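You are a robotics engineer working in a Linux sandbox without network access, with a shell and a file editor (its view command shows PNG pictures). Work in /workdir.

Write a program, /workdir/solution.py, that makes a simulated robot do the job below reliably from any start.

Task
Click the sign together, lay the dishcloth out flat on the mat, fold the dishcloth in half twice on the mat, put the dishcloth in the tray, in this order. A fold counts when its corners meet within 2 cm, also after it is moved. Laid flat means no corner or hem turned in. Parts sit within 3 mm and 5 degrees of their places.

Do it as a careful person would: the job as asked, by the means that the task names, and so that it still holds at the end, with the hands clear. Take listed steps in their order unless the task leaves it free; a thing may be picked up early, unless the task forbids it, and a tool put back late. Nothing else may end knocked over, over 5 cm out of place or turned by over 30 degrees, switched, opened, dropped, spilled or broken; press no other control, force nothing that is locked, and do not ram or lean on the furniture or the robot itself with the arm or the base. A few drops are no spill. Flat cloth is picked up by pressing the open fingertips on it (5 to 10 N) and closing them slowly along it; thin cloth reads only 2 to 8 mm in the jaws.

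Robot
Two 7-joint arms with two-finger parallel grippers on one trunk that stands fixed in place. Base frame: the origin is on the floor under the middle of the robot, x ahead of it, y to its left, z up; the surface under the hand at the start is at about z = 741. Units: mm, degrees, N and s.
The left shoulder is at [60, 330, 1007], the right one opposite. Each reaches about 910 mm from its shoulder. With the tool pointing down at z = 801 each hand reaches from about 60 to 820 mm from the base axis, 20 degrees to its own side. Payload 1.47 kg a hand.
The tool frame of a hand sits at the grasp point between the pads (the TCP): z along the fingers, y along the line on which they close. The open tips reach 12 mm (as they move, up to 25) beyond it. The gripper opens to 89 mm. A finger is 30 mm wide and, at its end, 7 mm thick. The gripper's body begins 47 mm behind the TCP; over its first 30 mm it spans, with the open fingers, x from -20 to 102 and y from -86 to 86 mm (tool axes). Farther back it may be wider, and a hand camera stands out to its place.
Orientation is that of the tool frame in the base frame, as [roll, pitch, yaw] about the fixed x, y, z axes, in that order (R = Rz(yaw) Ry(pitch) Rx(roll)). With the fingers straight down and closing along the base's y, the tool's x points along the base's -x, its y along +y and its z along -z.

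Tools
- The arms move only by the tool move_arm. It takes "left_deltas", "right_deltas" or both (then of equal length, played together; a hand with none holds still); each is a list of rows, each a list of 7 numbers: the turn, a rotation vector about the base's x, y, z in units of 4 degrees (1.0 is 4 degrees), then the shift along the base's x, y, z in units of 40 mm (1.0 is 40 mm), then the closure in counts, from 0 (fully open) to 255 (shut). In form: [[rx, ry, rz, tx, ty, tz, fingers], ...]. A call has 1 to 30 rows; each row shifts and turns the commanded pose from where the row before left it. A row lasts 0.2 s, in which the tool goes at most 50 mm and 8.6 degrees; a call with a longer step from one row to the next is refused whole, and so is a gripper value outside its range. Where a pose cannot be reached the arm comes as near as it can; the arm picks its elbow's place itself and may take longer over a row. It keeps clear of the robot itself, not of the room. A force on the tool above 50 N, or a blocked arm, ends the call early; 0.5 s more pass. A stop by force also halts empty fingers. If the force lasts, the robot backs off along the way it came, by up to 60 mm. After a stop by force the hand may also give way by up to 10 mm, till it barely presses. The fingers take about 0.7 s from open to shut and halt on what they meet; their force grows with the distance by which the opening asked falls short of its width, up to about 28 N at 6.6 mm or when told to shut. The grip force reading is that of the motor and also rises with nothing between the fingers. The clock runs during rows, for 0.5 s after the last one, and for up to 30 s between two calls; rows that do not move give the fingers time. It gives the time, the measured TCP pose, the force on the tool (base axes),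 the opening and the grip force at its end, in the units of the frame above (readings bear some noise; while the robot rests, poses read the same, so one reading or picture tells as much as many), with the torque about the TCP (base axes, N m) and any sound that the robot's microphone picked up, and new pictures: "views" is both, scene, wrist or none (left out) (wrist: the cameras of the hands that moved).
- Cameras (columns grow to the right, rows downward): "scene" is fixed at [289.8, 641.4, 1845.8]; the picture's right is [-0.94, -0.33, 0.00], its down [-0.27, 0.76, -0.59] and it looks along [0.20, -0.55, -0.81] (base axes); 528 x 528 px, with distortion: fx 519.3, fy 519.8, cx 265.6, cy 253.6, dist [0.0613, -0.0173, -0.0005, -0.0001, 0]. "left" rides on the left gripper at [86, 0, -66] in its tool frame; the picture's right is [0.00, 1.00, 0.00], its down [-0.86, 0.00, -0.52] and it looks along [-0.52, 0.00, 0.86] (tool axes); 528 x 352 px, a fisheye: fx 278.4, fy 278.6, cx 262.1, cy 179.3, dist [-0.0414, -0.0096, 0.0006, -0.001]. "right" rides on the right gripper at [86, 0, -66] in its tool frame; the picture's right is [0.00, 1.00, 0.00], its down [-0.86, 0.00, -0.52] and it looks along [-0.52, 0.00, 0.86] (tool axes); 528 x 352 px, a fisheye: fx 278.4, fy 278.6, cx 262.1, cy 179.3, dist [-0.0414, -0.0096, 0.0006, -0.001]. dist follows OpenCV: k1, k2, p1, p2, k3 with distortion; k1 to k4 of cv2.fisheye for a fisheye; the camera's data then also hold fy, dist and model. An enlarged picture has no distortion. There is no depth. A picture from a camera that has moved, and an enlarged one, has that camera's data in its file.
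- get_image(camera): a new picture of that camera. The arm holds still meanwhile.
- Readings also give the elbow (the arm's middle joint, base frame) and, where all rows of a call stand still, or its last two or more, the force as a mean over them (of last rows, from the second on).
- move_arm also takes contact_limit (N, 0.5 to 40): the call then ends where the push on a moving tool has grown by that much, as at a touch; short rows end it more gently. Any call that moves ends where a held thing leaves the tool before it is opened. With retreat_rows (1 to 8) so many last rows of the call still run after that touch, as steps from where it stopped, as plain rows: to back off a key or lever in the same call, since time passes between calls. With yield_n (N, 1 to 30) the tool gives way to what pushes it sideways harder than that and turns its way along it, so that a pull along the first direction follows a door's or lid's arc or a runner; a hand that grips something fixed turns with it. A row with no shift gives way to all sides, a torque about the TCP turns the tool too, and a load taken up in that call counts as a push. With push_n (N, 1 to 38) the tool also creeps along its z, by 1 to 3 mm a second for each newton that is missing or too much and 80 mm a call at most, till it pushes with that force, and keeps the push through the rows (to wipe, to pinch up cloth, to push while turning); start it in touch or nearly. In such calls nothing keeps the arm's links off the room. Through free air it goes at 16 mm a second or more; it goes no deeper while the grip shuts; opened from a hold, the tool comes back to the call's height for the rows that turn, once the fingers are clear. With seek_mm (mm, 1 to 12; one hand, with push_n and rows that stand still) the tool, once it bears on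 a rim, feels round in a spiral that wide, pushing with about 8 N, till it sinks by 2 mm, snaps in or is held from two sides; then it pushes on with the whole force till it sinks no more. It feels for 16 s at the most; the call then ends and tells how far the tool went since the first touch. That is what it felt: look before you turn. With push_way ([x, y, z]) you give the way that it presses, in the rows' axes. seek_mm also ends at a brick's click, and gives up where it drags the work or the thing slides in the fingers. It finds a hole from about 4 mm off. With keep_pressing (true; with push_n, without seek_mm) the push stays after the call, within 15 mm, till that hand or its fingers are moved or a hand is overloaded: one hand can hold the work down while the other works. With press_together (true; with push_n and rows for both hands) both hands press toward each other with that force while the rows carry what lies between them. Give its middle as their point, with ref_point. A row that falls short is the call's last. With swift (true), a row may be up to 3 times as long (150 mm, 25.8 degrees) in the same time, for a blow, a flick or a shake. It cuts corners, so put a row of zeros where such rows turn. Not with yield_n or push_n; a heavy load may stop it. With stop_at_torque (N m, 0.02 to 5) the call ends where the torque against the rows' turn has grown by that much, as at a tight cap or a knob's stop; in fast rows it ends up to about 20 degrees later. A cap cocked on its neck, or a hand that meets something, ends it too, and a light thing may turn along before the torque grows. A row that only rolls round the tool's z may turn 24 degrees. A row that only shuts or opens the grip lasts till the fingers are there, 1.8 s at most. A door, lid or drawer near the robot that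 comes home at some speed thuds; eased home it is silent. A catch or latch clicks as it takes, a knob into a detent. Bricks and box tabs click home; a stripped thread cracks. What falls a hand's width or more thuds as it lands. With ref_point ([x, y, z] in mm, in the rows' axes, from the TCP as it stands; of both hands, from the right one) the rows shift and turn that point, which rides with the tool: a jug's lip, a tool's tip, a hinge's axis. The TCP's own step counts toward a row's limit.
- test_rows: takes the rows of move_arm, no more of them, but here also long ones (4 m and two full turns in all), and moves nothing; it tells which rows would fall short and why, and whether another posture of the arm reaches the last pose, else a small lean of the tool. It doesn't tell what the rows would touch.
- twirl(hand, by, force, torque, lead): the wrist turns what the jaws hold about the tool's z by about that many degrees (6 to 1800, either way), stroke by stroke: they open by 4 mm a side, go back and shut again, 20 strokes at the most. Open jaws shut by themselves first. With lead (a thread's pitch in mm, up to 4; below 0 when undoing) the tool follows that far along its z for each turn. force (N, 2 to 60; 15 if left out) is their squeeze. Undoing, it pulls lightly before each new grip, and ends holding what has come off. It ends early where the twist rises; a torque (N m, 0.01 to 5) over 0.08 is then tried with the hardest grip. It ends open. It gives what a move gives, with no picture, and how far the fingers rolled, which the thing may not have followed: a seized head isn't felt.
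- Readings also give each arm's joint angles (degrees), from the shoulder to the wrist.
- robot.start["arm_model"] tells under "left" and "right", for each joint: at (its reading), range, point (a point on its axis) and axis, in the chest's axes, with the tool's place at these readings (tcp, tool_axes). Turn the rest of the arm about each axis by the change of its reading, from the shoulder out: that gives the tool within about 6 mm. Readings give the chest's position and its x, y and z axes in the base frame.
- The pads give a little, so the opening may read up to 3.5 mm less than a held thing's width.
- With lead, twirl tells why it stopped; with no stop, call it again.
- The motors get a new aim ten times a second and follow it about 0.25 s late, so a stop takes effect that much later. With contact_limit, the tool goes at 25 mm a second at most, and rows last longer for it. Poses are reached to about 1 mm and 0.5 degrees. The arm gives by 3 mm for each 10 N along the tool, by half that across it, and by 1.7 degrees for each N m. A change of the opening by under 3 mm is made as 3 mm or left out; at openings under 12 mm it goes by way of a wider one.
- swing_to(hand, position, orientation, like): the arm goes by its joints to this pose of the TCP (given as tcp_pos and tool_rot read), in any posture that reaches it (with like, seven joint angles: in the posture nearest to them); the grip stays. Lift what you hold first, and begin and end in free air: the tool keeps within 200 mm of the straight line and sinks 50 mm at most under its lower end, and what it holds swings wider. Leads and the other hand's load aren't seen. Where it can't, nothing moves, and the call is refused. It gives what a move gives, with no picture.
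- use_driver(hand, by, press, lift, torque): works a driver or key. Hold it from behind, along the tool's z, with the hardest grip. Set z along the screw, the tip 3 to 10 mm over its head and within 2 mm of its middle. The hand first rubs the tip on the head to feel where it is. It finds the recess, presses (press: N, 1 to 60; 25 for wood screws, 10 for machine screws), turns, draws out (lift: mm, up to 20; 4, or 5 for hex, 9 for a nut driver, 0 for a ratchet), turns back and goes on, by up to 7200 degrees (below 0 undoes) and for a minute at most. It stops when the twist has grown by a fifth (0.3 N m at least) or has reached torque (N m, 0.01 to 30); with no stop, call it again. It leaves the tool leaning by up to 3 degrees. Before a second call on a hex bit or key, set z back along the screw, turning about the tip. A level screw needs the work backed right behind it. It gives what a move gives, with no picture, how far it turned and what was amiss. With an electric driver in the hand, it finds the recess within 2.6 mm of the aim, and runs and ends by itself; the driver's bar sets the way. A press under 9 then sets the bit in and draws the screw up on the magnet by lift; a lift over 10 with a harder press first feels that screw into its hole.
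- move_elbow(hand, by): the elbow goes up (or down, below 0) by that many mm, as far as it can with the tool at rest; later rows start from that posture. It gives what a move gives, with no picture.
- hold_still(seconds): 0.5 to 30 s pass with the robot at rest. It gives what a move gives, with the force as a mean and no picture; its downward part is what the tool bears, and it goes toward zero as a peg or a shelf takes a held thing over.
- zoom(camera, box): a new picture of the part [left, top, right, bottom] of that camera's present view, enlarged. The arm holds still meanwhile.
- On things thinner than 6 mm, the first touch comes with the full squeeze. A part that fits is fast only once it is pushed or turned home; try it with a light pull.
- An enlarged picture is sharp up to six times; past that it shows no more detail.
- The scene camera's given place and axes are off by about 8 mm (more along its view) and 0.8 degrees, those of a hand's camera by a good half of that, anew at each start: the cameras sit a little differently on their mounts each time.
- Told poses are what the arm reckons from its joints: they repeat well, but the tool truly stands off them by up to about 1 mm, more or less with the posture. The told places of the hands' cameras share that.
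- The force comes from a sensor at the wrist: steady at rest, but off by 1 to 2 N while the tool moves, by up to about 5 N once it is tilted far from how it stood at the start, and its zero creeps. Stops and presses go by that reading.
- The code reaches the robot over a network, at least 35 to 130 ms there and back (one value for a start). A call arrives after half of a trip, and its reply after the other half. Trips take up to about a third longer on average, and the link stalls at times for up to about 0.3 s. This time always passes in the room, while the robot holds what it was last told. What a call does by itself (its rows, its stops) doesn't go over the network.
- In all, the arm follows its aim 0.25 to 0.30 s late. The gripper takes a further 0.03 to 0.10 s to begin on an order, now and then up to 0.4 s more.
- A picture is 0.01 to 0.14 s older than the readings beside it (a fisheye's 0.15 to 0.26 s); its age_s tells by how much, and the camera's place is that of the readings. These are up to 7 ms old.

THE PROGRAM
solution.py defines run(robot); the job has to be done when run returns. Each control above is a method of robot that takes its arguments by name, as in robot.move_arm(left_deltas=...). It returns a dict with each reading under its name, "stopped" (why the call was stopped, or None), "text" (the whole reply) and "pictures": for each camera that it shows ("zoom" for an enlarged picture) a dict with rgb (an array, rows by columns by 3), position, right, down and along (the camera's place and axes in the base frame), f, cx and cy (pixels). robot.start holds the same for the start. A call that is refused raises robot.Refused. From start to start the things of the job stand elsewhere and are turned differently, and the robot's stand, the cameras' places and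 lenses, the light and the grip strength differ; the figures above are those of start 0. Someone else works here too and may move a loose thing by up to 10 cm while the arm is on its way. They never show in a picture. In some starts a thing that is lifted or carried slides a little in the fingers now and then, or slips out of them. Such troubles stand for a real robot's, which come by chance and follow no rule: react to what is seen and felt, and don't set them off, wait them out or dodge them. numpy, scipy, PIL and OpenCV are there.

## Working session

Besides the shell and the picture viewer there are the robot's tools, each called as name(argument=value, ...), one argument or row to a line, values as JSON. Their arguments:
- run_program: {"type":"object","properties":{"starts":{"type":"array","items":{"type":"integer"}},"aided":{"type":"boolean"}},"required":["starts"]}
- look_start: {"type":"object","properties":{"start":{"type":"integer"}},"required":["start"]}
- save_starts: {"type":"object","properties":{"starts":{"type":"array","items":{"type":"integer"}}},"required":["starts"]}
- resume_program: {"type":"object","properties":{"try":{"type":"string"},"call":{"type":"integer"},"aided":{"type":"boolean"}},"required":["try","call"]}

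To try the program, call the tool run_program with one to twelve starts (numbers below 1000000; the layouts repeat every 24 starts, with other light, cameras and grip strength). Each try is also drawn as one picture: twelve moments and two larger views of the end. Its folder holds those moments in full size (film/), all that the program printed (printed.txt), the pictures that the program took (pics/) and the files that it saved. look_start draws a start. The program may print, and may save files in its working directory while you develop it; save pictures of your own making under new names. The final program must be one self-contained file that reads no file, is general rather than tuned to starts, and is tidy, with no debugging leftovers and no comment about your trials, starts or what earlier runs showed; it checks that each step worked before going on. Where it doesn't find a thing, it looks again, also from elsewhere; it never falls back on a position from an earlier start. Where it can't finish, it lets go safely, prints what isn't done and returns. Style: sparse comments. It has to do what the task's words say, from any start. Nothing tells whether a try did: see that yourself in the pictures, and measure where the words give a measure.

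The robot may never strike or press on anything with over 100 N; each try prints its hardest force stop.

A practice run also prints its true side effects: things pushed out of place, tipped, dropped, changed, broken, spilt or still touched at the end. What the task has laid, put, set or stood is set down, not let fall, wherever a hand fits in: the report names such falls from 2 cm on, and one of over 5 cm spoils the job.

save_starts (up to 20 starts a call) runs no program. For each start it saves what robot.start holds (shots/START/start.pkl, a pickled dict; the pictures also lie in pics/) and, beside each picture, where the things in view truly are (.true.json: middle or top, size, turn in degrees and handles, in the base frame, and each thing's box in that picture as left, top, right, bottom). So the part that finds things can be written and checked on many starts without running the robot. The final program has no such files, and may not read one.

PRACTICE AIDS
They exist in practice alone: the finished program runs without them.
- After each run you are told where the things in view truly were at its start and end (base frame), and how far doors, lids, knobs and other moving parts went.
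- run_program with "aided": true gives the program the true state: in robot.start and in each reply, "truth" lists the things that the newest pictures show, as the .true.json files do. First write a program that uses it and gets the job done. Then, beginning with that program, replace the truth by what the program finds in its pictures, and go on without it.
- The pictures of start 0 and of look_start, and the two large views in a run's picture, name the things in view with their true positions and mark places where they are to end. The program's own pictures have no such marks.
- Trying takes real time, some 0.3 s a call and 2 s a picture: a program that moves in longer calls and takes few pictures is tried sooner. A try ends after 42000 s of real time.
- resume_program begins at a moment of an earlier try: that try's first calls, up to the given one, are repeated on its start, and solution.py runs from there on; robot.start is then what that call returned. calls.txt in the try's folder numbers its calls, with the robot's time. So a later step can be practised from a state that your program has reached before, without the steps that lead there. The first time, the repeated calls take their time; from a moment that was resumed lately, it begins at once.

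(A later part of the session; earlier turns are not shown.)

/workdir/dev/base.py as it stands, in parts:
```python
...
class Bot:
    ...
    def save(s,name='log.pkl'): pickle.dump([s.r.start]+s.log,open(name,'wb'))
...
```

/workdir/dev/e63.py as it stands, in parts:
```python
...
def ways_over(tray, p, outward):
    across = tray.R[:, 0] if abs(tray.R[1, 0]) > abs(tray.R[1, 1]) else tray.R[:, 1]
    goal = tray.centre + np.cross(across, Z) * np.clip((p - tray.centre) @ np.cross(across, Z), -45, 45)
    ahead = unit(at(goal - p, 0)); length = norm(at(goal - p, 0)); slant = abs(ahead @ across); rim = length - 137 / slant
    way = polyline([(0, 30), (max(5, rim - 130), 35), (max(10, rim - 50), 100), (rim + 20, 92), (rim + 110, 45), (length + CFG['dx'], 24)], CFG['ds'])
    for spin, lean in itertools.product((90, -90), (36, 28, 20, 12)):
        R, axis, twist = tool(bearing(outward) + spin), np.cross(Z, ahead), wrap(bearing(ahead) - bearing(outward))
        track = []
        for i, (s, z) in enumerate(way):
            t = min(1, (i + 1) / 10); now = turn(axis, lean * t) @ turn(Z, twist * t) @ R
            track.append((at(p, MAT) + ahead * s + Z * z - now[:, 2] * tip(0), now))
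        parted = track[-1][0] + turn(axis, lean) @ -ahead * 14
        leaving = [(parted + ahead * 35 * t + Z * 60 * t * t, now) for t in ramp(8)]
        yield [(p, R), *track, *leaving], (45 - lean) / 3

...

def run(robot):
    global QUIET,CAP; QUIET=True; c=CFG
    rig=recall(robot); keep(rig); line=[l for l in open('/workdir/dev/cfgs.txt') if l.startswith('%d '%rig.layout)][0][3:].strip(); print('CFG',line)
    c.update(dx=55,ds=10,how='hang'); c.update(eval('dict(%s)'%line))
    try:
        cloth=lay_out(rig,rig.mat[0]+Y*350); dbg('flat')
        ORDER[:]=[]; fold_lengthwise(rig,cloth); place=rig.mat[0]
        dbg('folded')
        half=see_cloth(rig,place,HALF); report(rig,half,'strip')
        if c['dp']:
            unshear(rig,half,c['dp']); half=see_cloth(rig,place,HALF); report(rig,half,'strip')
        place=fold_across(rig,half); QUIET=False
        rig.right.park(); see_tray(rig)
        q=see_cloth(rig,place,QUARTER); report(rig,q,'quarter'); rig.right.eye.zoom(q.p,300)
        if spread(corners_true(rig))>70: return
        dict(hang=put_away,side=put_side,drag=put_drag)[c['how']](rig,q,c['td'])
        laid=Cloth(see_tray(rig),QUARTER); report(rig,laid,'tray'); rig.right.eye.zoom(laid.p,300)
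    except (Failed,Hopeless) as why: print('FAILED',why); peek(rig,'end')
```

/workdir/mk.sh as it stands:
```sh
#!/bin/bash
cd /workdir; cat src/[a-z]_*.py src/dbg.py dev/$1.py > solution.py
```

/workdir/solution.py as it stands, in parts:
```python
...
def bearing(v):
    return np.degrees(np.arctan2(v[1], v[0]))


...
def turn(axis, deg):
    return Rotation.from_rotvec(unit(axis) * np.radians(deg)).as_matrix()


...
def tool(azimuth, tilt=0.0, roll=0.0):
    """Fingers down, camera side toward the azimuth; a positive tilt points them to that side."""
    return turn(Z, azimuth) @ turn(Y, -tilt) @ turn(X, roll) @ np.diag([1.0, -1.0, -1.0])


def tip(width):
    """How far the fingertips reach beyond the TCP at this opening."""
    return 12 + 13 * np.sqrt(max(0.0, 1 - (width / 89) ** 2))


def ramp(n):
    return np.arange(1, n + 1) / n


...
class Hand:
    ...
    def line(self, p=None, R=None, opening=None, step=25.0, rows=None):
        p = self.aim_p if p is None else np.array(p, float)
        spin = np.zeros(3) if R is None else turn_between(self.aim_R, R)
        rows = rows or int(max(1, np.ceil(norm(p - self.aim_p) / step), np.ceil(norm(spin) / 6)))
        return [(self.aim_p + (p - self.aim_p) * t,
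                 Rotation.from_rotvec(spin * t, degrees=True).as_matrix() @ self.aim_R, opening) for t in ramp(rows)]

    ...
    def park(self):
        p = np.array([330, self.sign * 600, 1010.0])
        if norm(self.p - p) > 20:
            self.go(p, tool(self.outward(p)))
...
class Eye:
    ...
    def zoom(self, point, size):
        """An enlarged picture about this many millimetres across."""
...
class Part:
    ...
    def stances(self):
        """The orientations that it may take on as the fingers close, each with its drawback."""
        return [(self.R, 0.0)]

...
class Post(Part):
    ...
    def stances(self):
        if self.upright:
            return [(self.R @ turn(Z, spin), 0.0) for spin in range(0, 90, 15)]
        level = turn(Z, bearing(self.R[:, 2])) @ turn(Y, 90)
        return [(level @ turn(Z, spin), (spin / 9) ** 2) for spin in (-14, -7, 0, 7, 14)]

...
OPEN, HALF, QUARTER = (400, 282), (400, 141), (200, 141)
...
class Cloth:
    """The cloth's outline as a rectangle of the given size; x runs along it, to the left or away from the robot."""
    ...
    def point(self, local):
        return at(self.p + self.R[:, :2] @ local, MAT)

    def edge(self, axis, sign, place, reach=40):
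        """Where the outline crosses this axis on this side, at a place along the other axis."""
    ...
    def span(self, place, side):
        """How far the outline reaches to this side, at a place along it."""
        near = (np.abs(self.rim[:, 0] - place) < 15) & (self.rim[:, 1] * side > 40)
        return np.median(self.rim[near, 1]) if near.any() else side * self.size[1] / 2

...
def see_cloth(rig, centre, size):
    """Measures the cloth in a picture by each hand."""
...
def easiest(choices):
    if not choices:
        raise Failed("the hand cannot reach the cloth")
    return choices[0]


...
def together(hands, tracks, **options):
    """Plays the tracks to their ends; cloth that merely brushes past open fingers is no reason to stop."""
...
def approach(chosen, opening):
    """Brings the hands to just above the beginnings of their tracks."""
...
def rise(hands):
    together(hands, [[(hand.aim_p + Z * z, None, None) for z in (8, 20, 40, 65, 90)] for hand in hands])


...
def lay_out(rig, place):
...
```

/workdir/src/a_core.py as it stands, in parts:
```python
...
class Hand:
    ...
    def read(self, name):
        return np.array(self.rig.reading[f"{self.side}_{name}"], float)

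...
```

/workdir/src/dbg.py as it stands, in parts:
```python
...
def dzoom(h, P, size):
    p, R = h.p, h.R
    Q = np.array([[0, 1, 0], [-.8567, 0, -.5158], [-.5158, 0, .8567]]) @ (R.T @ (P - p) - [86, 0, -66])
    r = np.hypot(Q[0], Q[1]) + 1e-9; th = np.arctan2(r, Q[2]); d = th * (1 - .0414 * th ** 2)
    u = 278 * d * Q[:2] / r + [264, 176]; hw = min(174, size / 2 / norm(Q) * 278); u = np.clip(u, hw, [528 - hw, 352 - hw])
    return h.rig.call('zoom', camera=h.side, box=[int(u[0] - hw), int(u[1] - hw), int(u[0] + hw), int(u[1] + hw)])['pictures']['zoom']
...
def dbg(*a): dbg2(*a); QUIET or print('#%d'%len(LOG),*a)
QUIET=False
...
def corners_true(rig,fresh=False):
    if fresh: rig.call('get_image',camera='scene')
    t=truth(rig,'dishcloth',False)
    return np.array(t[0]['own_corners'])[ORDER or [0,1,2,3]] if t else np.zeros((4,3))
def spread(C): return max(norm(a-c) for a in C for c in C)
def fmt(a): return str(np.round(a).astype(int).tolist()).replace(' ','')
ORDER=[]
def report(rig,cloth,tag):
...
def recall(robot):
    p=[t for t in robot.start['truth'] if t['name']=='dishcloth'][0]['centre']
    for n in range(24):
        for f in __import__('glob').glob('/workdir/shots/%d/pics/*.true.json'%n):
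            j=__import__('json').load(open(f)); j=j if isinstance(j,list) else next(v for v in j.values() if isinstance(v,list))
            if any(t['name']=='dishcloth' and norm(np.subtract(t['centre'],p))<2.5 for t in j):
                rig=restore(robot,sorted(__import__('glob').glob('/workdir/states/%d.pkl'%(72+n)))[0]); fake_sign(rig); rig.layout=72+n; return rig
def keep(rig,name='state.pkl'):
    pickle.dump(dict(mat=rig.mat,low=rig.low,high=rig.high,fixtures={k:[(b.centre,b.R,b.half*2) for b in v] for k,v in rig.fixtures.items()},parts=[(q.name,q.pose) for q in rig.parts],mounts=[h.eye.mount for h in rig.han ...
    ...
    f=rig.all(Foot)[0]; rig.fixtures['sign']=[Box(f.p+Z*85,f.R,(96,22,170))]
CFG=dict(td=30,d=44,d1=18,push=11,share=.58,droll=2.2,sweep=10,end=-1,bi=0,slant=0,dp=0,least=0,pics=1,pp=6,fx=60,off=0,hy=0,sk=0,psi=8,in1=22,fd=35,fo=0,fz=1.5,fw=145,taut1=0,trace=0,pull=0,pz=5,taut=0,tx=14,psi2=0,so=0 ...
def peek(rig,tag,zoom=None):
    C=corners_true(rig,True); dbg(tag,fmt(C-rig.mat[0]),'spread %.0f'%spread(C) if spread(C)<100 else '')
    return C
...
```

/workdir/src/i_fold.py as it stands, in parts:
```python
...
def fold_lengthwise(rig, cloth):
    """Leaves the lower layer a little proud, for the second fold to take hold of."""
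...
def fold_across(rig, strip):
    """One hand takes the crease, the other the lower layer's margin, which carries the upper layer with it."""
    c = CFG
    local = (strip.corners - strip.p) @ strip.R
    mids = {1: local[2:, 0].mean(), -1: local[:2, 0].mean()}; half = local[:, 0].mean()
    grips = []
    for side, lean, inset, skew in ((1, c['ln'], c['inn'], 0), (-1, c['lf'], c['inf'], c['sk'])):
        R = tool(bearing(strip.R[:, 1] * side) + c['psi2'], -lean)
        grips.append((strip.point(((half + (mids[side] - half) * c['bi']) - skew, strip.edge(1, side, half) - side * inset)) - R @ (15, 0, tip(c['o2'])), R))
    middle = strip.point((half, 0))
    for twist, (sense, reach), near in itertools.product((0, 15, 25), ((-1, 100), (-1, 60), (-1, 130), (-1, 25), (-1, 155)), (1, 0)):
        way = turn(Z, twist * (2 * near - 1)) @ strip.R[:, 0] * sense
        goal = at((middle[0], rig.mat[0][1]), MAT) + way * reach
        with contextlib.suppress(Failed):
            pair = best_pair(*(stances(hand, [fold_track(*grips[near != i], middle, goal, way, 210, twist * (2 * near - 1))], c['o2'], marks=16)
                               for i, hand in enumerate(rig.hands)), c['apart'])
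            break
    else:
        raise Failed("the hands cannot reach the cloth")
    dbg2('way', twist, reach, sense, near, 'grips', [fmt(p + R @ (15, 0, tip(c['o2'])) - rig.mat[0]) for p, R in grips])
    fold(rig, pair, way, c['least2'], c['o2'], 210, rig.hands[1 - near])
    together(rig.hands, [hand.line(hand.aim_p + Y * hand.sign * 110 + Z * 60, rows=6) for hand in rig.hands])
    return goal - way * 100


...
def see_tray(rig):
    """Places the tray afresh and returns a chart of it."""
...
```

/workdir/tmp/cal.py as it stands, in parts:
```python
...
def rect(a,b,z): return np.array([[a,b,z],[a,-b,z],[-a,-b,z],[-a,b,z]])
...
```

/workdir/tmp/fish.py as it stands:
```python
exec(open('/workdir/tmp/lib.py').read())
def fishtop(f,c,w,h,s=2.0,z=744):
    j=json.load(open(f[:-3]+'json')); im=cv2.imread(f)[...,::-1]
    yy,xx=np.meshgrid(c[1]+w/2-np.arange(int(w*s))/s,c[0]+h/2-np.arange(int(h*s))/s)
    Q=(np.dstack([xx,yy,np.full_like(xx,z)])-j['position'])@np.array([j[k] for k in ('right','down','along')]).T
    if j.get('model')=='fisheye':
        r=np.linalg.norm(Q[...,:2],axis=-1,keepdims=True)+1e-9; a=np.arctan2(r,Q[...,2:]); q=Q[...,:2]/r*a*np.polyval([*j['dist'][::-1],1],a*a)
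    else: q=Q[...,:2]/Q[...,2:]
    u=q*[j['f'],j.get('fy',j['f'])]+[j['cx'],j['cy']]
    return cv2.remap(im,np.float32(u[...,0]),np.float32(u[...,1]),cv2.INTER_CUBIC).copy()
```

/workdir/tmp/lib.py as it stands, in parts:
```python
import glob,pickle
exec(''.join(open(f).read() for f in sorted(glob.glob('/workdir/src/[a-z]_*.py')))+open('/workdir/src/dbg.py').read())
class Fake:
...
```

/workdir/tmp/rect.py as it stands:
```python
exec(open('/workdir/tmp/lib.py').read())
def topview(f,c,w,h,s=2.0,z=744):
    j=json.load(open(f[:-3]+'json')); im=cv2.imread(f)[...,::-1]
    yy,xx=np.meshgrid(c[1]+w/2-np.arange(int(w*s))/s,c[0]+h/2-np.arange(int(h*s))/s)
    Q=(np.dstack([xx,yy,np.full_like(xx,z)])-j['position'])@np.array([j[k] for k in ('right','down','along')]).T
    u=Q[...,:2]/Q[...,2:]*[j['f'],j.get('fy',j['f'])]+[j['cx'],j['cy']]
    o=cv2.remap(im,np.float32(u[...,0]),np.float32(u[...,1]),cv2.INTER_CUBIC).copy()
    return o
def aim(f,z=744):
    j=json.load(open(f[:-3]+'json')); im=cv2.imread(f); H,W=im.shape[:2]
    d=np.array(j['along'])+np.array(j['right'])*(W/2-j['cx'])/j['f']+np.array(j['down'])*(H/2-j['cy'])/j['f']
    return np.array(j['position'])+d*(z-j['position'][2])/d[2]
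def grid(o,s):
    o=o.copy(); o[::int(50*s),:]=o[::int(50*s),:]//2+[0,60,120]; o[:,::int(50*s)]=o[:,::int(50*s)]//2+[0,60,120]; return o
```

```bash
cd /workdir; for r in runs/107_start* runs/106_start*; do echo "== $r"; cut -c1-170 $r/printed.txt | head -8; grep -h "way" $r/log.txt | cut -c1-120; done 2>/dev/null | head -90
```

```text
== runs/107_start73
CFG v=0
#151 strip m0.96 a1.01 yaw 88 top-bottom [-2,-7,1] [5,6,0]
#152 way 15 130 -1 1 grips ['[-63,9,0]', '[68,6,0]']
#159 pinch [4.0, 6.5]
#161 up [[-67,6,20],[-69,7,22],[-47,11,21],[-55,10,35]] spread 22
#161 w [4.0, 4.7]
#180 quarter m0.99 a1.08 yaw 105 L2,3,4-L1 [[-2,3,-1],[4,-17,1],[-4,-8,2]] SPREAD 20
#152 way 15 130 -1 1 grips ['[-63,9,0]', '[68,6,0]']
== runs/107_start75
CFG v=0
#166 strip m0.94 a1.00 yaw 90 top-bottom [-2,-6,1] [-5,-4,1]
#167 way 15 25 -1 1 grips ['[-64,20,0]', '[66,20,0]']
#179 pinch [3.6, 4.3]
#181 up [[-73,20,22],[-73,21,23],[-49,24,21],[-56,25,32]] spread 24
#181 w [3.6, 4.3]
#200 quarter m0.99 a1.13 yaw 105 L2,3,4-L1 [[-15,17,2],[-4,-8,4],[5,-17,2]] SPREAD 40
#167 way 15 25 -1 1 grips ['[-64,20,0]', '[66,20,0]']
== runs/107_start76
CFG o2=70,pp=9
Looking again: the tray is not in sight.
#206 strip m0.96 a1.01 yaw 90 top-bottom [-4,-6,1] [-9,-2,1]
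#207 way 15 25 -1 1 grips ['[-63,7,0]', '[67,7,0]']
#219 pinch [8.2, 11.9]
#221 up [[-44,0,15],[-20,0,1],[7,16,12],[-51,15,37]] spread 63
#221 w [3.6, 11.9]
#240 quarter m0.98 a1.16 yaw 90 L2,3,4-L1 [[-28,33,1],[-41,30,1],[2,-25,1]] SPREAD 70
#207 way 15 25 -1 1 grips ['[-63,7,0]', '[67,7,0]']
== runs/107_start77
CFG o2=36
#155 strip m0.96 a1.01 yaw 89 top-bottom [-3,-7,1] [-5,-5,2]
#156 way 0 130 -1 0 grips ['[-62,2,0]', '[69,0,0]']
#164 pinch [0.0, 0.0]
FAILED stopped in row 4 (right hand): the held thing left the tool; the commanded pose is now the measured one
#156 way 0 130 -1 0 grips ['[-62,2,0]', '[69,0,0]']
== runs/107_start78
CFG pp=9
#159 strip m0.97 a1.01 yaw 90 top-bottom [-3,-7,1] [-4,-5,2]
#160 way 0 130 1 1 grips ['[-64,2,0]', '[67,2,0]']
#166 pinch [6.9, 4.8]
#168 up [[-59,-2,19],[-58,1,19],[-47,6,19],[-44,6,29]] spread 20
#168 w [2.0, 4.8]
#188 quarter m0.97 a1.03 yaw 92 L2,3,4-L1 [[1,3,1],[-22,-16,0],[-7,-15,0]] SPREAD 29
#160 way 0 130 1 1 grips ['[-64,2,0]', '[67,2,0]']
== runs/107_start79
CFG ln=6,lf=8
#167 strip m0.95 a0.99 yaw 90 top-bottom [-2,-7,1] [-5,-1,1]
#168 way 15 130 -1 1 grips ['[-63,9,0]', '[67,9,0]']
#180 pinch [3.9, 6.9]
#182 up [[-74,7,21],[-69,10,21],[-42,14,19],[-58,17,30]] spread 33
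#182 w [3.6, 6.9]
#201 quarter m0.99 a1.12 yaw 105 L2,3,4-L1 [[-7,13,-1],[-2,-9,2],[6,-21,2]] SPREAD 37
#168 way 15 130 -1 1 grips ['[-63,9,0]', '[67,9,0]']
== runs/107_start82
CFG ln=20,lf=16
#156 strip m0.97 a1.01 yaw 90 top-bottom [-2,-7,1] [-6,-4,1]
#157 way 15 60 -1 1 grips ['[-63,6,0]', '[68,6,0]']
#170 pinch [3.6, 8.1]
#172 up [[-73,6,22],[-69,9,21],[-45,13,20],[-61,12,33]] spread 29
#172 w [3.6, 6.0]
#190 quarter m1.00 a1.11 yaw 105 L2,3,4-L1 [[-7,12,-1],[-9,-1,2],[3,-15,2]] SPREAD 30
#157 way 15 60 -1 1 grips ['[-63,6,0]', '[68,6,0]']
== runs/107_start83
CFG o2=70
#169 strip m0.95 a1.00 yaw 90 top-bottom [-1,-8,1] [-5,-1,2]
#170 way 0 130 1 1 grips ['[-62,-2,0]', '[67,-2,0]']
#176 pinch [3.1, 11.2]
#178 up [[-38,-18,19],[-33,-17,17],[-15,5,22],[-50,5,36]] spread 38
#178 w [3.1, 10.8]
#198 quarter m0.98 a1.06 yaw 98 L2,3,4-L1 [[-2,7,0],[-31,9,0],[-7,-22,0]] SPREAD 39
#170 way 0 130 1 1 grips ['[-62,-2,0]', '[67,-2,0]']
== runs/106_start73
CFG pb=18
FAILED stopped in row 27 (right hand): the force on the tool passed its limit at 54 N (the readings are from after the stop); the commanded pose is now the measured one
== runs/106_start75
CFG pb=24
#33 flat
#41 pinch [2.3, 2.3]
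#45 folded
#57 strip m0.94 a1.00 yaw 92 top-bottom [-2,-6,1] [-5,-3,1]
#76 strip m0.94 a0.99 yaw 93 top-bottom [-3,-6,1] [-4,-3,1]
#76 edge moved 17.8
#77 way 15 25 -1 1
#77 way 15 25 -1 1
== runs/106_start77
CFG pb=18
#55 flat
#63 pinch [2.4, 2.4]
#67 folded
#79 strip m0.97 a1.00 yaw 90 top-bottom [-2,-9,1] [-5,-6,2]
```

```bash
cd /workdir; cat > tmp/t.py <<'E'
exec(open('/workdir/tmp/fish.py').read()); exec(open('/workdir/tmp/rect.py').read())
ims=[]
for r in '117_start74 117_start78 117_start80 117_start82 117_start73 117_start77 118_start82 118_start77 118_start79 118_start72 118_start73 115_start78'.split():
    L=sorted(glob.glob('/workdir/runs/%s/pics/*_zoom.png'%r)); L=[f for f in L if json.load(open(f[:-3]+'json'))['along'][2]<-.7]
    log=open('/workdir/runs/%s/log.txt'%r).read()
    f=L[1] if r.startswith('115') else L[0]
    if r.startswith('117'):
        n=[f for f in L if abs(aim(f)[2]-744)<1 and json.load(open(f[:-3]+'json'))['position'][2]>1000]; f=n[0]
    o=fishtop(f,aim(f),270,220,2); o=np.uint8(255*(o/255)**.8).copy(); cv2.putText(o,r+' '+[l for l in log.split('\n') if 'quarter m' in l][0].split()[-3],(5,22),0,.6,(255,0,255),2); ims.append(o)
save('a.png',ims,4,2000)
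E
rm -f tmp/a.png; python3 tmp/t.py
```

```text
(no output)
```

View /workdir/tmp/a.png

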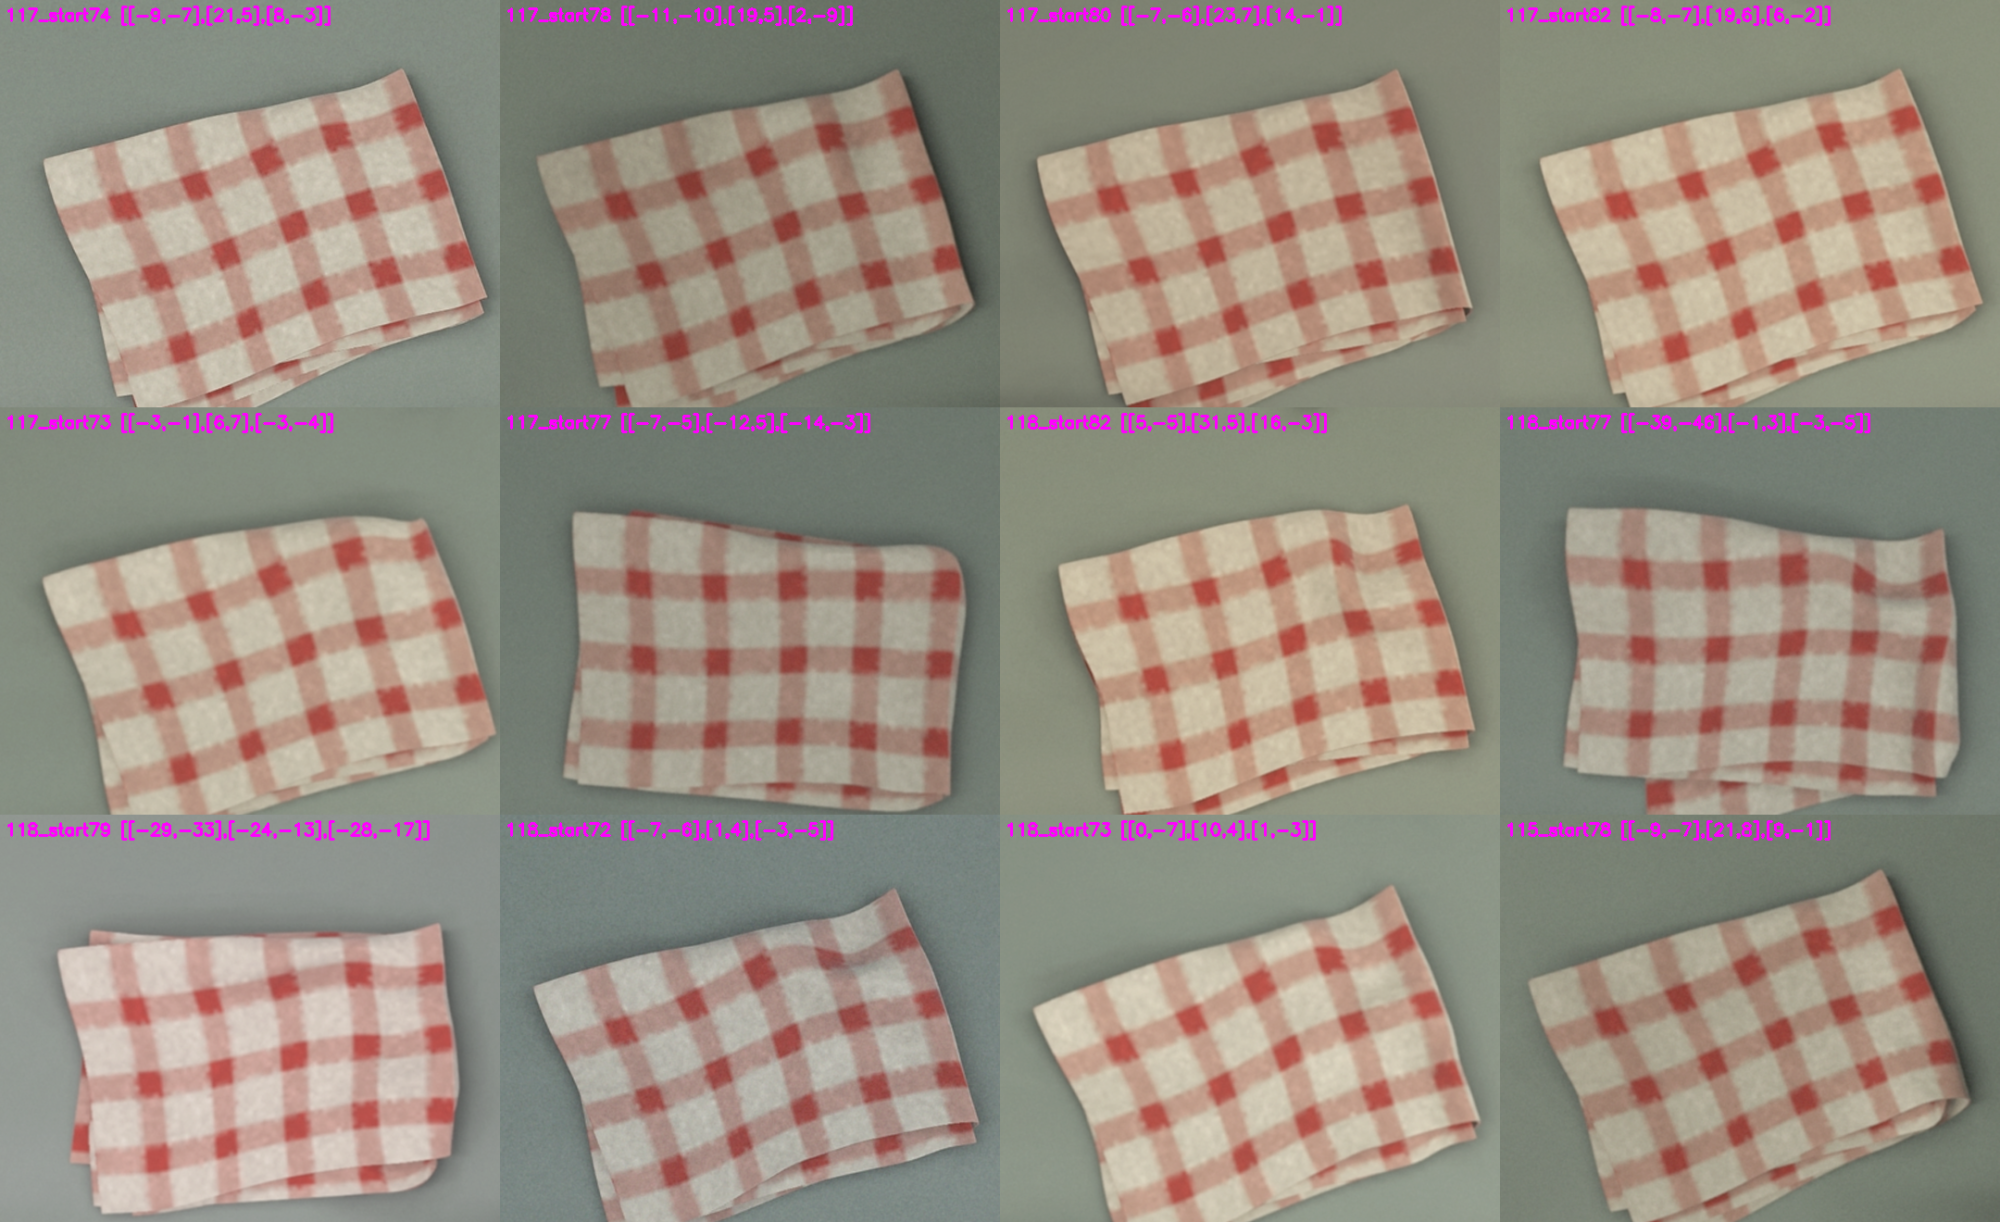

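```bash
cd /workdir
python3 - <<'E'
s=open('/workdir/src/i_fold.py').read()
s=s.replace("((-1, 100), (-1, 60), (-1, 130), (-1, 25), (-1, 155)), (1, 0)):","[(c['sense'], r) for r in (100, 60, 130, 25, 155)], (1, 0)):")
s=s.replace("way = turn(Z, twist * (2 * near - 1)) @ strip.R[:, 0] * sense","way = turn(Z, twist * (2 * near - 1)) @ strip.R[:, 0] * sense; c['way'] = way")
open('/workdir/src/i_fold.py','w').write(s)
d=open('/workdir/src/dbg.py').read().replace("end=-1,bi=0","end=-1,sense=-1,bi=0"); open('/workdir/src/dbg.py','w').write(d)
e=open('/workdir/dev/e63.py').read()
e=e.replace("(max(10, rim - 50), 100), (rim + 20, 92), (rim + 110, 45), (length + CFG['dx'], 24)]","(max(10, rim - 50), 100), (rim + 20, max(92, CFG['H'])), (rim + CFG['Hs'], CFG['H']), (length + CFG['dx'], 24)]")
e=e[:e.index('def run(robot)')]+'''
def uv(rig,tag,u,v):
    C=corners_true(rig,True); d=(C[[0,2,3]]-C[1])@np.array([u,v]).T; dbg(tag,fmt(d),'c1',fmt((C[1]-rig.mat[0])@np.array([u,v]).T),'S%.0f'%spread(C)); return d
def tug(rig,q):
    c=CFG; v=q.R[:,0]*-np.sign(c['way']@q.R[:,0]); end=np.sign(v@q.R[:,0]); side=np.sign(q.R[0,1]); u=q.R[:,1]*side
    C=corners_true(rig); top=[0,1] if C[:2,2].mean()>C[2:,2].mean() else [2,3]; low=[i for i in range(4) if i not in top]
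    fan=(C[low].mean(0)-C[top].mean(0))@u
    if fan<4: dbg('fan %.0f'%fan); return False
    along=q.edge(0,end,side*45,25)-end*c['tv']; crease=q.span(along,side)-side*fan*(1-c['tv']/200)
    P=q.point((along,crease-side*c['ti']))+Z*3; o=c['to']; choices=[]
    for hand in rig.hands:
        tracks=[]
        for spin in (0,180):
            R=tool(bearing(u),-c['tl']); p=P-R@(15*np.sign(c['tl']),0,tip(o))
            tracks.append([(p+u*t*30,R@turn(Z,spin)) for t in (0,.5,1)])
        choices+=stances(hand,tracks,o,marks=3)
    st=easiest(sorted(choices,key=lambda s:s.cost)); (hand,)=approach([st],o); p0=hand.aim_p; b=c['tb']
    together([hand],[[(None,None,o)]*5+[(p0-v*b*o/2*t,None,o*(1-t)) for t in ramp(8)]+[(None,None,0)]*2],push_n=c['tp'],push_way=[0,0,-1])
    low=hand.aim_p; w=float(hand.width); uv(rig,'pinch %.1f fan %.0f'%(w,fan),u,v)
    if c['pics']>1: dzoom(hand,hand.p-Z*25,160)
    move=u*(fan*c['tg']+c['t0'])
    together([hand],[hand.line(low+Z*c['tz'],step=3)+[(low+Z*c['tz']+move*t,None,None) for t in ramp(6)]+[(low+Z*1.5+move,None,None)]+[(None,None,None)]*2])
    uv(rig,'pulled',u,v); p1=hand.aim_p
    opening=[(p1+v*b*o/2*t,None,o*t) for t in ramp(8)]+[(None,None,None)]*2
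    if c['tr']: together([hand],[[(None,None,None)]*3+opening],push_n=c['tr'],push_way=[0,0,-1])
    else: together([hand],[opening])
    rise([hand]); return True
def run(robot):
    global QUIET,CAP; QUIET=True; c=CFG
    rig=recall(robot); keep(rig); line=[l for l in open('/workdir/dev/cfgs.txt') if l.startswith('%d '%rig.layout)][0][3:].strip(); print('CFG',line)
    c.update(dx=55,ds=10,how='drag',H=120,Hs=120,tv=32,ti=6,tl=-8,to=50,tb=1,tp=5,tz=6,tg=1,t0=0,tr=0); c.update(eval('dict(%s)'%line))
    try:
        cloth=lay_out(rig,rig.mat[0]+Y*350); dbg('flat')
        ORDER[:]=[]; fold_lengthwise(rig,cloth); place=rig.mat[0]
        dbg('folded')
        half=see_cloth(rig,place,HALF); report(rig,half,'strip')
        place=fold_across(rig,half); QUIET=False
        if c['sense']<0: rig.right.park(); see_tray(rig)
        q=see_cloth(rig,place,QUARTER); report(rig,q,'quarter'); rig.right.eye.zoom(q.p,300)
        if spread(corners_true(rig))>70: return
        if c['sense']>0:
            for _ in range(2):
                if not tug(rig,q): break
                q=see_cloth(rig,place,QUARTER); report(rig,q,'quarter'); rig.right.eye.zoom(q.p,300)
            return
        dict(hang=put_away,side=put_side,drag=put_drag)[c['how']](rig,q,c['td'])
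        laid=Cloth(see_tray(rig),QUARTER); report(rig,laid,'tray'); rig.right.eye.zoom(laid.p,300)
    except (Failed,Hopeless) as why: print('FAILED',why); peek(rig,'end')
'''
open('/workdir/dev/e64.py','w').write(e)
E
cat > dev/cfgs.txt <<'E'
72 sense=1,tv=32,pics=2
73 sense=1,tv=57,tb=0,pics=2
74 sense=1,tv=32,tl=0,ti=8,tr=3,pics=2
77 sense=1,tv=57,tb=1,tl=0,ti=8,pics=2
82 sense=1,tv=32,tb=0,tl=8,pics=2
75 H=120,Hs=125
78 H=120,Hs=125
79 H=145,Hs=110
80 H=145,Hs=110
E
./mk.sh e64; python3 -c "import ast;ast.parse(open('solution.py').read())"
```

```text
(no output)
```

run_program(
  starts=[72,73,74,75,77,78,79,80,82],
  aided=true,
)

```text
start 72: the program ran to its end; ended at 123 s after 60 calls; force stops 0; side effects: none; picture: runs/119_start72/film.png
truly, at the start (base frame, mm): card frame middle [678.0, -317.0, 769.0], turned -164.0 degrees; offer card middle [693.0, 149.0, 778.0], turned -87.0 degrees; header clip middle [689.0, 272.0, 755.0], turned 82.0 degrees; sign post middle [685.0, -209.0, 749.0], turned 176.0 degrees; sign post middle [670.0, -111.0, 749.0], turned 98.0 degrees; dishcloth middle [458.0, 253.0, 739.0], its own corners [[316.0, 462.0, 741.0], [273.0, 199.0, 674.0], [592.0, 52.0, 742.0], [691.0, 315.0, 741.0]], 100% lying open; mat top [490.0, -100.0, 741.0], turned -90.0 degrees; show tray top [545.0, -543.0, 744.0], turned -80.0 degrees
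truly, at the end (base frame, mm): card frame middle [678.0, -317.0, 769.0], turned -164.0 degrees; offer card middle [693.0, 149.0, 778.0], turned -87.0 degrees; header clip middle [689.0, 272.0, 755.0], turned 82.0 degrees; sign post middle [685.0, -209.0, 749.0], turned 176.0 degrees; sign post middle [670.0, -111.0, 749.0], turned 98.0 degrees; dishcloth middle [491.0, -100.0, 743.0], its own corners [[423.0, -306.0, 743.0], [423.0, -300.0, 742.0], [431.0, 96.0, 742.0], [428.0, 97.0, 744.0]], 53% lying open; mat top [490.0, -100.0, 741.0], turned -90.0 degrees; show tray top [545.0, -543.0, 744.0], turned -80.0 degrees
CFG sense=1,tv=32,pics=2
FAILED the hands cannot reach the cloth

start 73: the program ran to its end; ended at 175 s after 86 calls; force stops 0; side effects: none; picture: runs/119_start73/film.png
truly, at the start (base frame, mm): card frame middle [697.0, -111.0, 769.0], turned 155.0 degrees; offer card middle [720.0, 269.0, 778.0], turned -76.0 degrees; header clip middle [720.0, 394.0, 755.0], turned -136.0 degrees; sign post middle [685.0, 221.0, 750.0], turned -93.0 degrees; sign post middle [765.0, 160.0, 749.0], turned -97.0 degrees; dishcloth middle [477.0, 346.0, 741.0], its own corners [[274.0, 496.0, 736.0], [271.0, 214.0, 738.0], [672.0, 204.0, 741.0], [676.0, 479.0, 741.0]], 100% lying open; mat top [490.0, 0.0, 741.0], turned -90.0 degrees; show tray top [533.0, -393.0, 744.0], turned -91.0 degrees; card block middle [718.0, 269.0, 750.0], turned -76.0 degrees; tray middle [533.0, -393.0, 771.0], turned -91.0 degrees; sign foot middle [715.0, 100.0, 752.0], turned -90.0 degrees
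truly, at the end (base frame, mm): card frame middle [697.0, -111.0, 769.0], turned 155.0 degrees; offer card middle [720.0, 269.0, 778.0], turned -76.0 degrees; header clip middle [720.0, 394.0, 755.0], turned -136.0 degrees; sign post middle [651.0, 224.0, 750.0], turned 96.0 degrees; sign post middle [765.0, 160.0, 749.0], turned -97.0 degrees; dishcloth middle [499.0, 28.0, 747.0], its own corners [[405.0, -54.0, 742.0], [415.0, -56.0, 742.0], [424.0, -56.0, 742.0], [406.0, -15.0, 742.0]], 26% lying open; mat top [490.0, 0.0, 741.0], turned -90.0 degrees; show tray top [533.0, -393.0, 744.0], turned -91.0 degrees
CFG sense=1,tv=57,tb=0,pics=2
#85 quarter m0.95 a1.04 yaw 74 [[-10,1],[9,-3],[-20,-37]] SPREAD 45
#86 fan 1

start 74: the program ran to its end; ended at 123 s after 62 calls; force stops 0; side effects: none; picture: runs/119_start74/film.png
truly, at the start (base frame, mm): card frame middle [746.0, -218.0, 768.0], turned 42.0 degrees; offer card middle [724.0, 163.0, 778.0], turned -62.0 degrees; header clip middle [749.0, 254.0, 755.0], turned -138.0 degrees; sign post middle [667.0, -189.0, 749.0], turned -68.0 degrees; dishcloth middle [449.0, 237.0, 739.0], its own corners [[273.0, 397.0, 711.0], [276.0, 119.0, 690.0], [634.0, 90.0, 742.0], [655.0, 361.0, 741.0]], 95% lying open; mat top [490.0, -100.0, 741.0], turned -90.0 degrees; show tray top [610.0, -449.0, 744.0], turned -94.0 degrees; card block middle [723.0, 162.0, 750.0], turned -62.0 degrees; sign foot middle [715.0, 0.0, 752.0], turned -90.0 degrees
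truly, at the end (base frame, mm): card frame middle [746.0, -218.0, 768.0], turned 42.0 degrees; offer card middle [724.0, 163.0, 778.0], turned -62.0 degrees; header clip middle [749.0, 254.0, 755.0], turned -138.0 degrees; sign post middle [615.0, 199.0, 749.0], turned 124.0 degrees; sign post middle [667.0, -189.0, 749.0], turned -68.0 degrees; dishcloth middle [492.0, -83.0, 743.0], its own corners [[429.0, -290.0, 743.0], [427.0, -286.0, 742.0], [430.0, 113.0, 742.0], [425.0, 113.0, 744.0]], 53% lying open; mat top [490.0, -100.0, 741.0], turned -90.0 degrees; show tray top [610.0, -449.0, 744.0], turned -94.0 degrees
CFG sense=1,tv=32,tl=0,ti=8,tr=3,pics=2
FAILED the hands cannot reach the cloth

start 75: the program ran to its end; ended at 260 s after 132 calls; force stops 0; side effects: none; picture: runs/119_start75/film.png
truly, at the start (base frame, mm): card frame middle [620.0, -316.0, 769.0], turned -156.0 degrees; offer card middle [679.0, 106.0, 778.0], turned -88.0 degrees; header clip middle [637.0, 122.0, 755.0], turned -90.0 degrees; sign post middle [657.0, -143.0, 749.0], turned 165.0 degrees; sign post middle [663.0, -226.0, 749.0], turned -94.0 degrees; dishcloth middle [408.0, 213.0, 740.0], its own corners [[218.0, 345.0, 702.0], [217.0, 64.0, 725.0], [614.0, 87.0, 741.0], [593.0, 368.0, 741.0]], 100% lying open; mat top [440.0, -150.0, 741.0], turned -90.0 degrees; show tray top [544.0, -545.0, 744.0], turned -101.0 degrees; card block middle [677.0, 106.0, 750.0], turned -88.0 degrees; sign foot middle [665.0, -50.0, 752.0], turned -90.0 degrees; leaflet middle [838.0, -18.0, 873.0], turned -98.0 degrees
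truly, at the end (base frame, mm): card frame middle [620.0, -316.0, 769.0], turned -156.0 degrees; offer card middle [679.0, 106.0, 778.0], turned -88.0 degrees; header clip middle [637.0, 122.0, 755.0], turned -90.0 degrees; sign post middle [657.0, -143.0, 749.0], turned 165.0 degrees; sign post middle [663.0, -226.0, 749.0], turned -94.0 degrees; dishcloth middle [491.0, -519.0, 750.0], its own corners [[405.0, -438.0, 764.0], [409.0, -435.0, 762.0], [428.0, -428.0, 754.0], [425.0, -432.0, 756.0]], 27% lying open; mat top [440.0, -150.0, 741.0], turned -90.0 degrees; show tray top [544.0, -545.0, 744.0], turned -101.0 degrees; tray middle [544.0, -545.0, 771.0], turned -101.0 degrees
CFG H=120,Hs=125
#103 quarter m0.99 a1.08 yaw 108 [[-7,-5],[18,8],[7,-3]] SPREAD 28
#111 scoop 7.9 5.9
#114 a 29.0
#116 b 25.0 5.9
#119 c 27.0
#131 tray m0.94 a1.01 yaw 98 [[-4,-2],[20,4],[16,1]] SPREAD 27

start 77: the program ran to its end; ended at 189 s after 88 calls; force stops 0; side effects: none; picture: runs/119_start77/film.png
truly, at the start (base frame, mm): card frame middle [683.0, -55.0, 768.0], turned -178.0 degrees; offer card middle [697.0, 162.0, 778.0], turned -103.0 degrees; header clip middle [634.0, 251.0, 755.0], turned 95.0 degrees; sign post middle [738.0, -223.0, 749.0], turned 125.0 degrees; sign post middle [677.0, -166.0, 749.0], turned -86.0 degrees; dishcloth middle [400.0, 307.0, 739.0], its own corners [[221.0, 406.0, 675.0], [227.0, 132.0, 738.0], [622.0, 213.0, 741.0], [561.0, 488.0, 741.0]], 100% lying open; mat top [440.0, -50.0, 741.0], turned -90.0 degrees; show tray top [524.0, -487.0, 744.0], turned -81.0 degrees; sign foot middle [665.0, 50.0, 752.0], turned -90.0 degrees; card block middle [696.0, 162.0, 750.0], turned -103.0 degrees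; tray middle [524.0, -487.0, 771.0], turned -81.0 degrees
truly, at the end (base frame, mm): card frame middle [683.0, -55.0, 768.0], turned -178.0 degrees; offer card middle [697.0, 162.0, 778.0], turned -103.0 degrees; header clip middle [634.0, 251.0, 755.0], turned 95.0 degrees; sign post middle [738.0, -223.0, 749.0], turned 125.0 degrees; sign post middle [677.0, -166.0, 749.0], turned -86.0 degrees; dishcloth middle [460.0, -21.0, 748.0], its own corners [[364.0, -96.0, 743.0], [370.0, -96.0, 742.0], [364.0, -90.0, 742.0], [371.0, -66.0, 742.0]], 25% lying open; mat top [440.0, -50.0, 741.0], turned -90.0 degrees; show tray top [524.0, -487.0, 744.0], turned -81.0 degrees
CFG sense=1,tv=57,tb=1,tl=0,ti=8,pics=2
#87 quarter m0.93 a1.02 yaw 70 [[-6,2],[-8,-4],[-9,-29]] SPREAD 31
#88 fan -6

start 78: the program ran to its end; ended at 252 s after 126 calls; force stops 0; side effects: none; picture: runs/119_start78/film.png
truly, at the start (base frame, mm): card frame middle [730.0, -184.0, 768.0], turned 11.0 degrees; offer card middle [705.0, 273.0, 778.0], turned -88.0 degrees; header clip middle [632.0, 271.0, 755.0], turned 58.0 degrees; sign post middle [732.0, 163.0, 749.0], turned -108.0 degrees; sign post middle [698.0, 32.0, 749.0], turned -12.0 degrees; dishcloth middle [421.0, 375.0, 740.0], its own corners [[241.0, 553.0, 741.0], [213.0, 275.0, 709.0], [593.0, 205.0, 742.0], [638.0, 483.0, 741.0]], 100% lying open; mat top [440.0, 50.0, 741.0], turned -90.0 degrees; show tray top [475.0, -394.0, 744.0], turned -90.0 degrees; tray middle [475.0, -394.0, 771.0], turned -90.0 degrees; sign foot middle [665.0, 150.0, 752.0], turned -90.0 degrees; card block middle [703.0, 273.0, 750.0], turned -88.0 degrees
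truly, at the end (base frame, mm): card frame middle [730.0, -184.0, 768.0], turned 11.0 degrees; offer card middle [705.0, 273.0, 778.0], turned -88.0 degrees; header clip middle [632.0, 271.0, 755.0], turned 58.0 degrees; sign post middle [732.0, 163.0, 749.0], turned -108.0 degrees; sign post middle [698.0, 32.0, 749.0], turned -12.0 degrees; dishcloth middle [464.0, -383.0, 749.0], its own corners [[377.0, -297.0, 746.0], [384.0, -292.0, 750.0], [405.0, -288.0, 753.0], [403.0, -292.0, 753.0]], 28% lying open; mat top [440.0, 50.0, 741.0], turned -90.0 degrees; show tray top [475.0, -394.0, 744.0], turned -90.0 degrees; tray middle [475.0, -394.0, 771.0], turned -90.0 degrees
CFG H=120,Hs=125
#94 quarter m0.99 a1.10 yaw 102 [[-8,-7],[20,5],[10,-3]] SPREAD 30
#105 scoop 7.1 4.3
#108 a 31.0
#110 b 24.0 4.3
#113 c 30.0
#125 tray m0.97 a1.05 yaw 95 [[-7,-4],[21,2],[19,-2]] SPREAD 30

start 79: the program ran to its end; ended at 255 s after 133 calls; force stops 0; side effects: none; picture: runs/119_start79/film.png
truly, at the start (base frame, mm): card frame middle [712.0, -244.0, 768.0], turned 175.0 degrees; offer card middle [581.0, 219.0, 778.0], turned -60.0 degrees; header clip middle [592.0, 334.0, 755.0], turned -137.0 degrees; sign post middle [651.0, -147.0, 749.0], turned -98.0 degrees; sign post middle [597.0, -94.0, 749.0], turned 95.0 degrees; dishcloth middle [361.0, 337.0, 739.0], its own corners [[212.0, 542.0, 741.0], [173.0, 276.0, 679.0], [502.0, 141.0, 742.0], [592.0, 407.0, 741.0]], 100% lying open; mat top [390.0, -50.0, 741.0], turned -90.0 degrees; show tray top [499.0, -434.0, 744.0], turned -95.0 degrees; card block middle [579.0, 218.0, 750.0], turned -60.0 degrees; sign foot middle [615.0, 50.0, 752.0], turned -90.0 degrees; leaflet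 middle [812.0, 90.0, 873.0], turned -90.0 degrees
truly, at the end (base frame, mm): card frame middle [712.0, -244.0, 768.0], turned 175.0 degrees; offer card middle [581.0, 219.0, 778.0], turned -60.0 degrees; header clip middle [586.0, 335.0, 755.0], turned -144.0 degrees; sign post middle [651.0, -147.0, 749.0], turned -98.0 degrees; sign post middle [597.0, -94.0, 749.0], turned 95.0 degrees; dishcloth middle [448.0, -423.0, 751.0], its own corners [[341.0, -380.0, 771.0], [360.0, -344.0, 754.0], [378.0, -336.0, 748.0], [374.0, -342.0, 750.0]], 30% lying open; mat top [390.0, -50.0, 741.0], turned -90.0 degrees; show tray top [499.0, -434.0, 744.0], turned -95.0 degrees; tray middle [499.0, -434.0, 771.0], turned -95.0 degrees
CFG H=145,Hs=110
#100 quarter m0.98 a1.14 yaw 88 [[-27,-29],[22,4],[14,2]] SPREAD 59
#112 scoop 10.5 3.9
#115 a 58.0
#117 b 63.0 3.9
#120 c 61.0
#132 tray m0.94 a1.10 yaw 102 [[-26,-31],[19,4],[14,-1]] SPREAD 62

start 80: the program ran to its end; ended at 285 s after 148 calls; force stops 0; side effects: none; picture: runs/119_start80/film.png
truly, at the start (base frame, mm): card frame middle [684.0, -127.0, 768.0], turned -114.0 degrees; offer card middle [679.0, 257.0, 778.0], turned -88.0 degrees; header clip middle [702.0, 403.0, 755.0], turned 6.0 degrees; sign post middle [610.0, 261.0, 749.0], turned -27.0 degrees; sign post middle [803.0, -183.0, 749.0], turned 130.0 degrees; dishcloth middle [409.0, 314.0, 740.0], its own corners [[273.0, 526.0, 741.0], [222.0, 265.0, 677.0], [545.0, 121.0, 742.0], [633.0, 347.0, 741.0]], 97% lying open; mat top [440.0, 0.0, 741.0], turned -90.0 degrees; show tray top [522.0, -421.0, 744.0], turned -87.0 degrees; card block middle [677.0, 256.0, 750.0], turned -88.0 degrees; sign foot middle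 [665.0, 100.0, 752.0], turned -90.0 degrees; tray middle [522.0, -421.0, 771.0], turned -87.0 degrees
truly, at the end (base frame, mm): card frame middle [684.0, -127.0, 768.0], turned -114.0 degrees; offer card middle [679.0, 257.0, 778.0], turned -88.0 degrees; header clip middle [702.0, 403.0, 755.0], turned 6.0 degrees; sign post middle [610.0, 261.0, 749.0], turned -27.0 degrees; sign post middle [803.0, -183.0, 749.0], turned 130.0 degrees; dishcloth middle [479.0, -414.0, 750.0], its own corners [[410.0, -326.0, 749.0], [425.0, -317.0, 761.0], [416.0, -318.0, 764.0], [413.0, -323.0, 759.0]], 26% lying open; mat top [440.0, 0.0, 741.0], turned -90.0 degrees; show tray top [522.0, -421.0, 744.0], turned -87.0 degrees; tray middle [522.0, -421.0, 771.0], turned -87.0 degrees
CFG H=145,Hs=110
#119 quarter m0.97 a1.04 yaw 100 [[-10,-10],[-11,3],[-10,-5]] SPREAD 14
#127 scoop 11.6 10.8
#130 a 14.0
#132 b 20.0 10.8
#135 c 21.0
#147 tray m0.94 a0.98 yaw 90 [[-15,-9],[-9,-1],[-12,-6]] SPREAD 21

start 82: the program ran to its end; ended at 228 s after 113 calls; force stops 0; side effects: none; picture: runs/119_start82/film.png
truly, at the start (base frame, mm): card frame middle [700.0, -240.0, 768.0], turned -79.0 degrees; offer card middle [743.0, 162.0, 778.0], turned -100.0 degrees; header clip middle [721.0, 269.0, 755.0], turned -3.0 degrees; sign post middle [676.0, -98.0, 750.0], turned -20.0 degrees; sign post middle [767.0, -70.0, 749.0], turned 109.0 degrees; dishcloth middle [461.0, 312.0, 740.0], its own corners [[267.0, 431.0, 698.0], [274.0, 153.0, 736.0], [673.0, 198.0, 741.0], [637.0, 477.0, 741.0]], 100% lying open; mat top [490.0, -50.0, 741.0], turned -90.0 degrees; show tray top [592.0, -472.0, 744.0], turned -91.0 degrees; sign foot middle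 [715.0, 50.0, 752.0], turned -90.0 degrees
truly, at the end (base frame, mm): card frame middle [700.0, -240.0, 768.0], turned -79.0 degrees; offer card middle [743.0, 162.0, 778.0], turned -100.0 degrees; header clip middle [721.0, 269.0, 755.0], turned -3.0 degrees; sign post middle [676.0, -98.0, 750.0], turned -20.0 degrees; sign post middle [767.0, -70.0, 749.0], turned 109.0 degrees; dishcloth middle [504.0, -43.0, 746.0], its own corners [[398.0, -123.0, 742.0], [397.0, -111.0, 742.0], [424.0, -105.0, 742.0], [422.0, -88.0, 742.0]], 28% lying open; mat top [490.0, -50.0, 741.0], turned -90.0 degrees; show tray top [592.0, -472.0, 744.0], turned -91.0 degrees
CFG sense=1,tv=32,tb=0,tl=8,pics=2
#87 quarter m1.00 a1.10 yaw 64 [[-3,3],[23,-3],[6,-20]] SPREAD 27
#97 pinch 8.4 fan 16 [[15,10],[19,-8],[13,-22]] c1 [-67,85] S31
#100 pulled [[9,10],[17,-16],[8,-29]] c1 [-50,95] S39
#112 quarter m0.94 a1.06 yaw 65 [[6,10],[22,-17],[13,-31]] SPREAD 42
#113 fan -14
```

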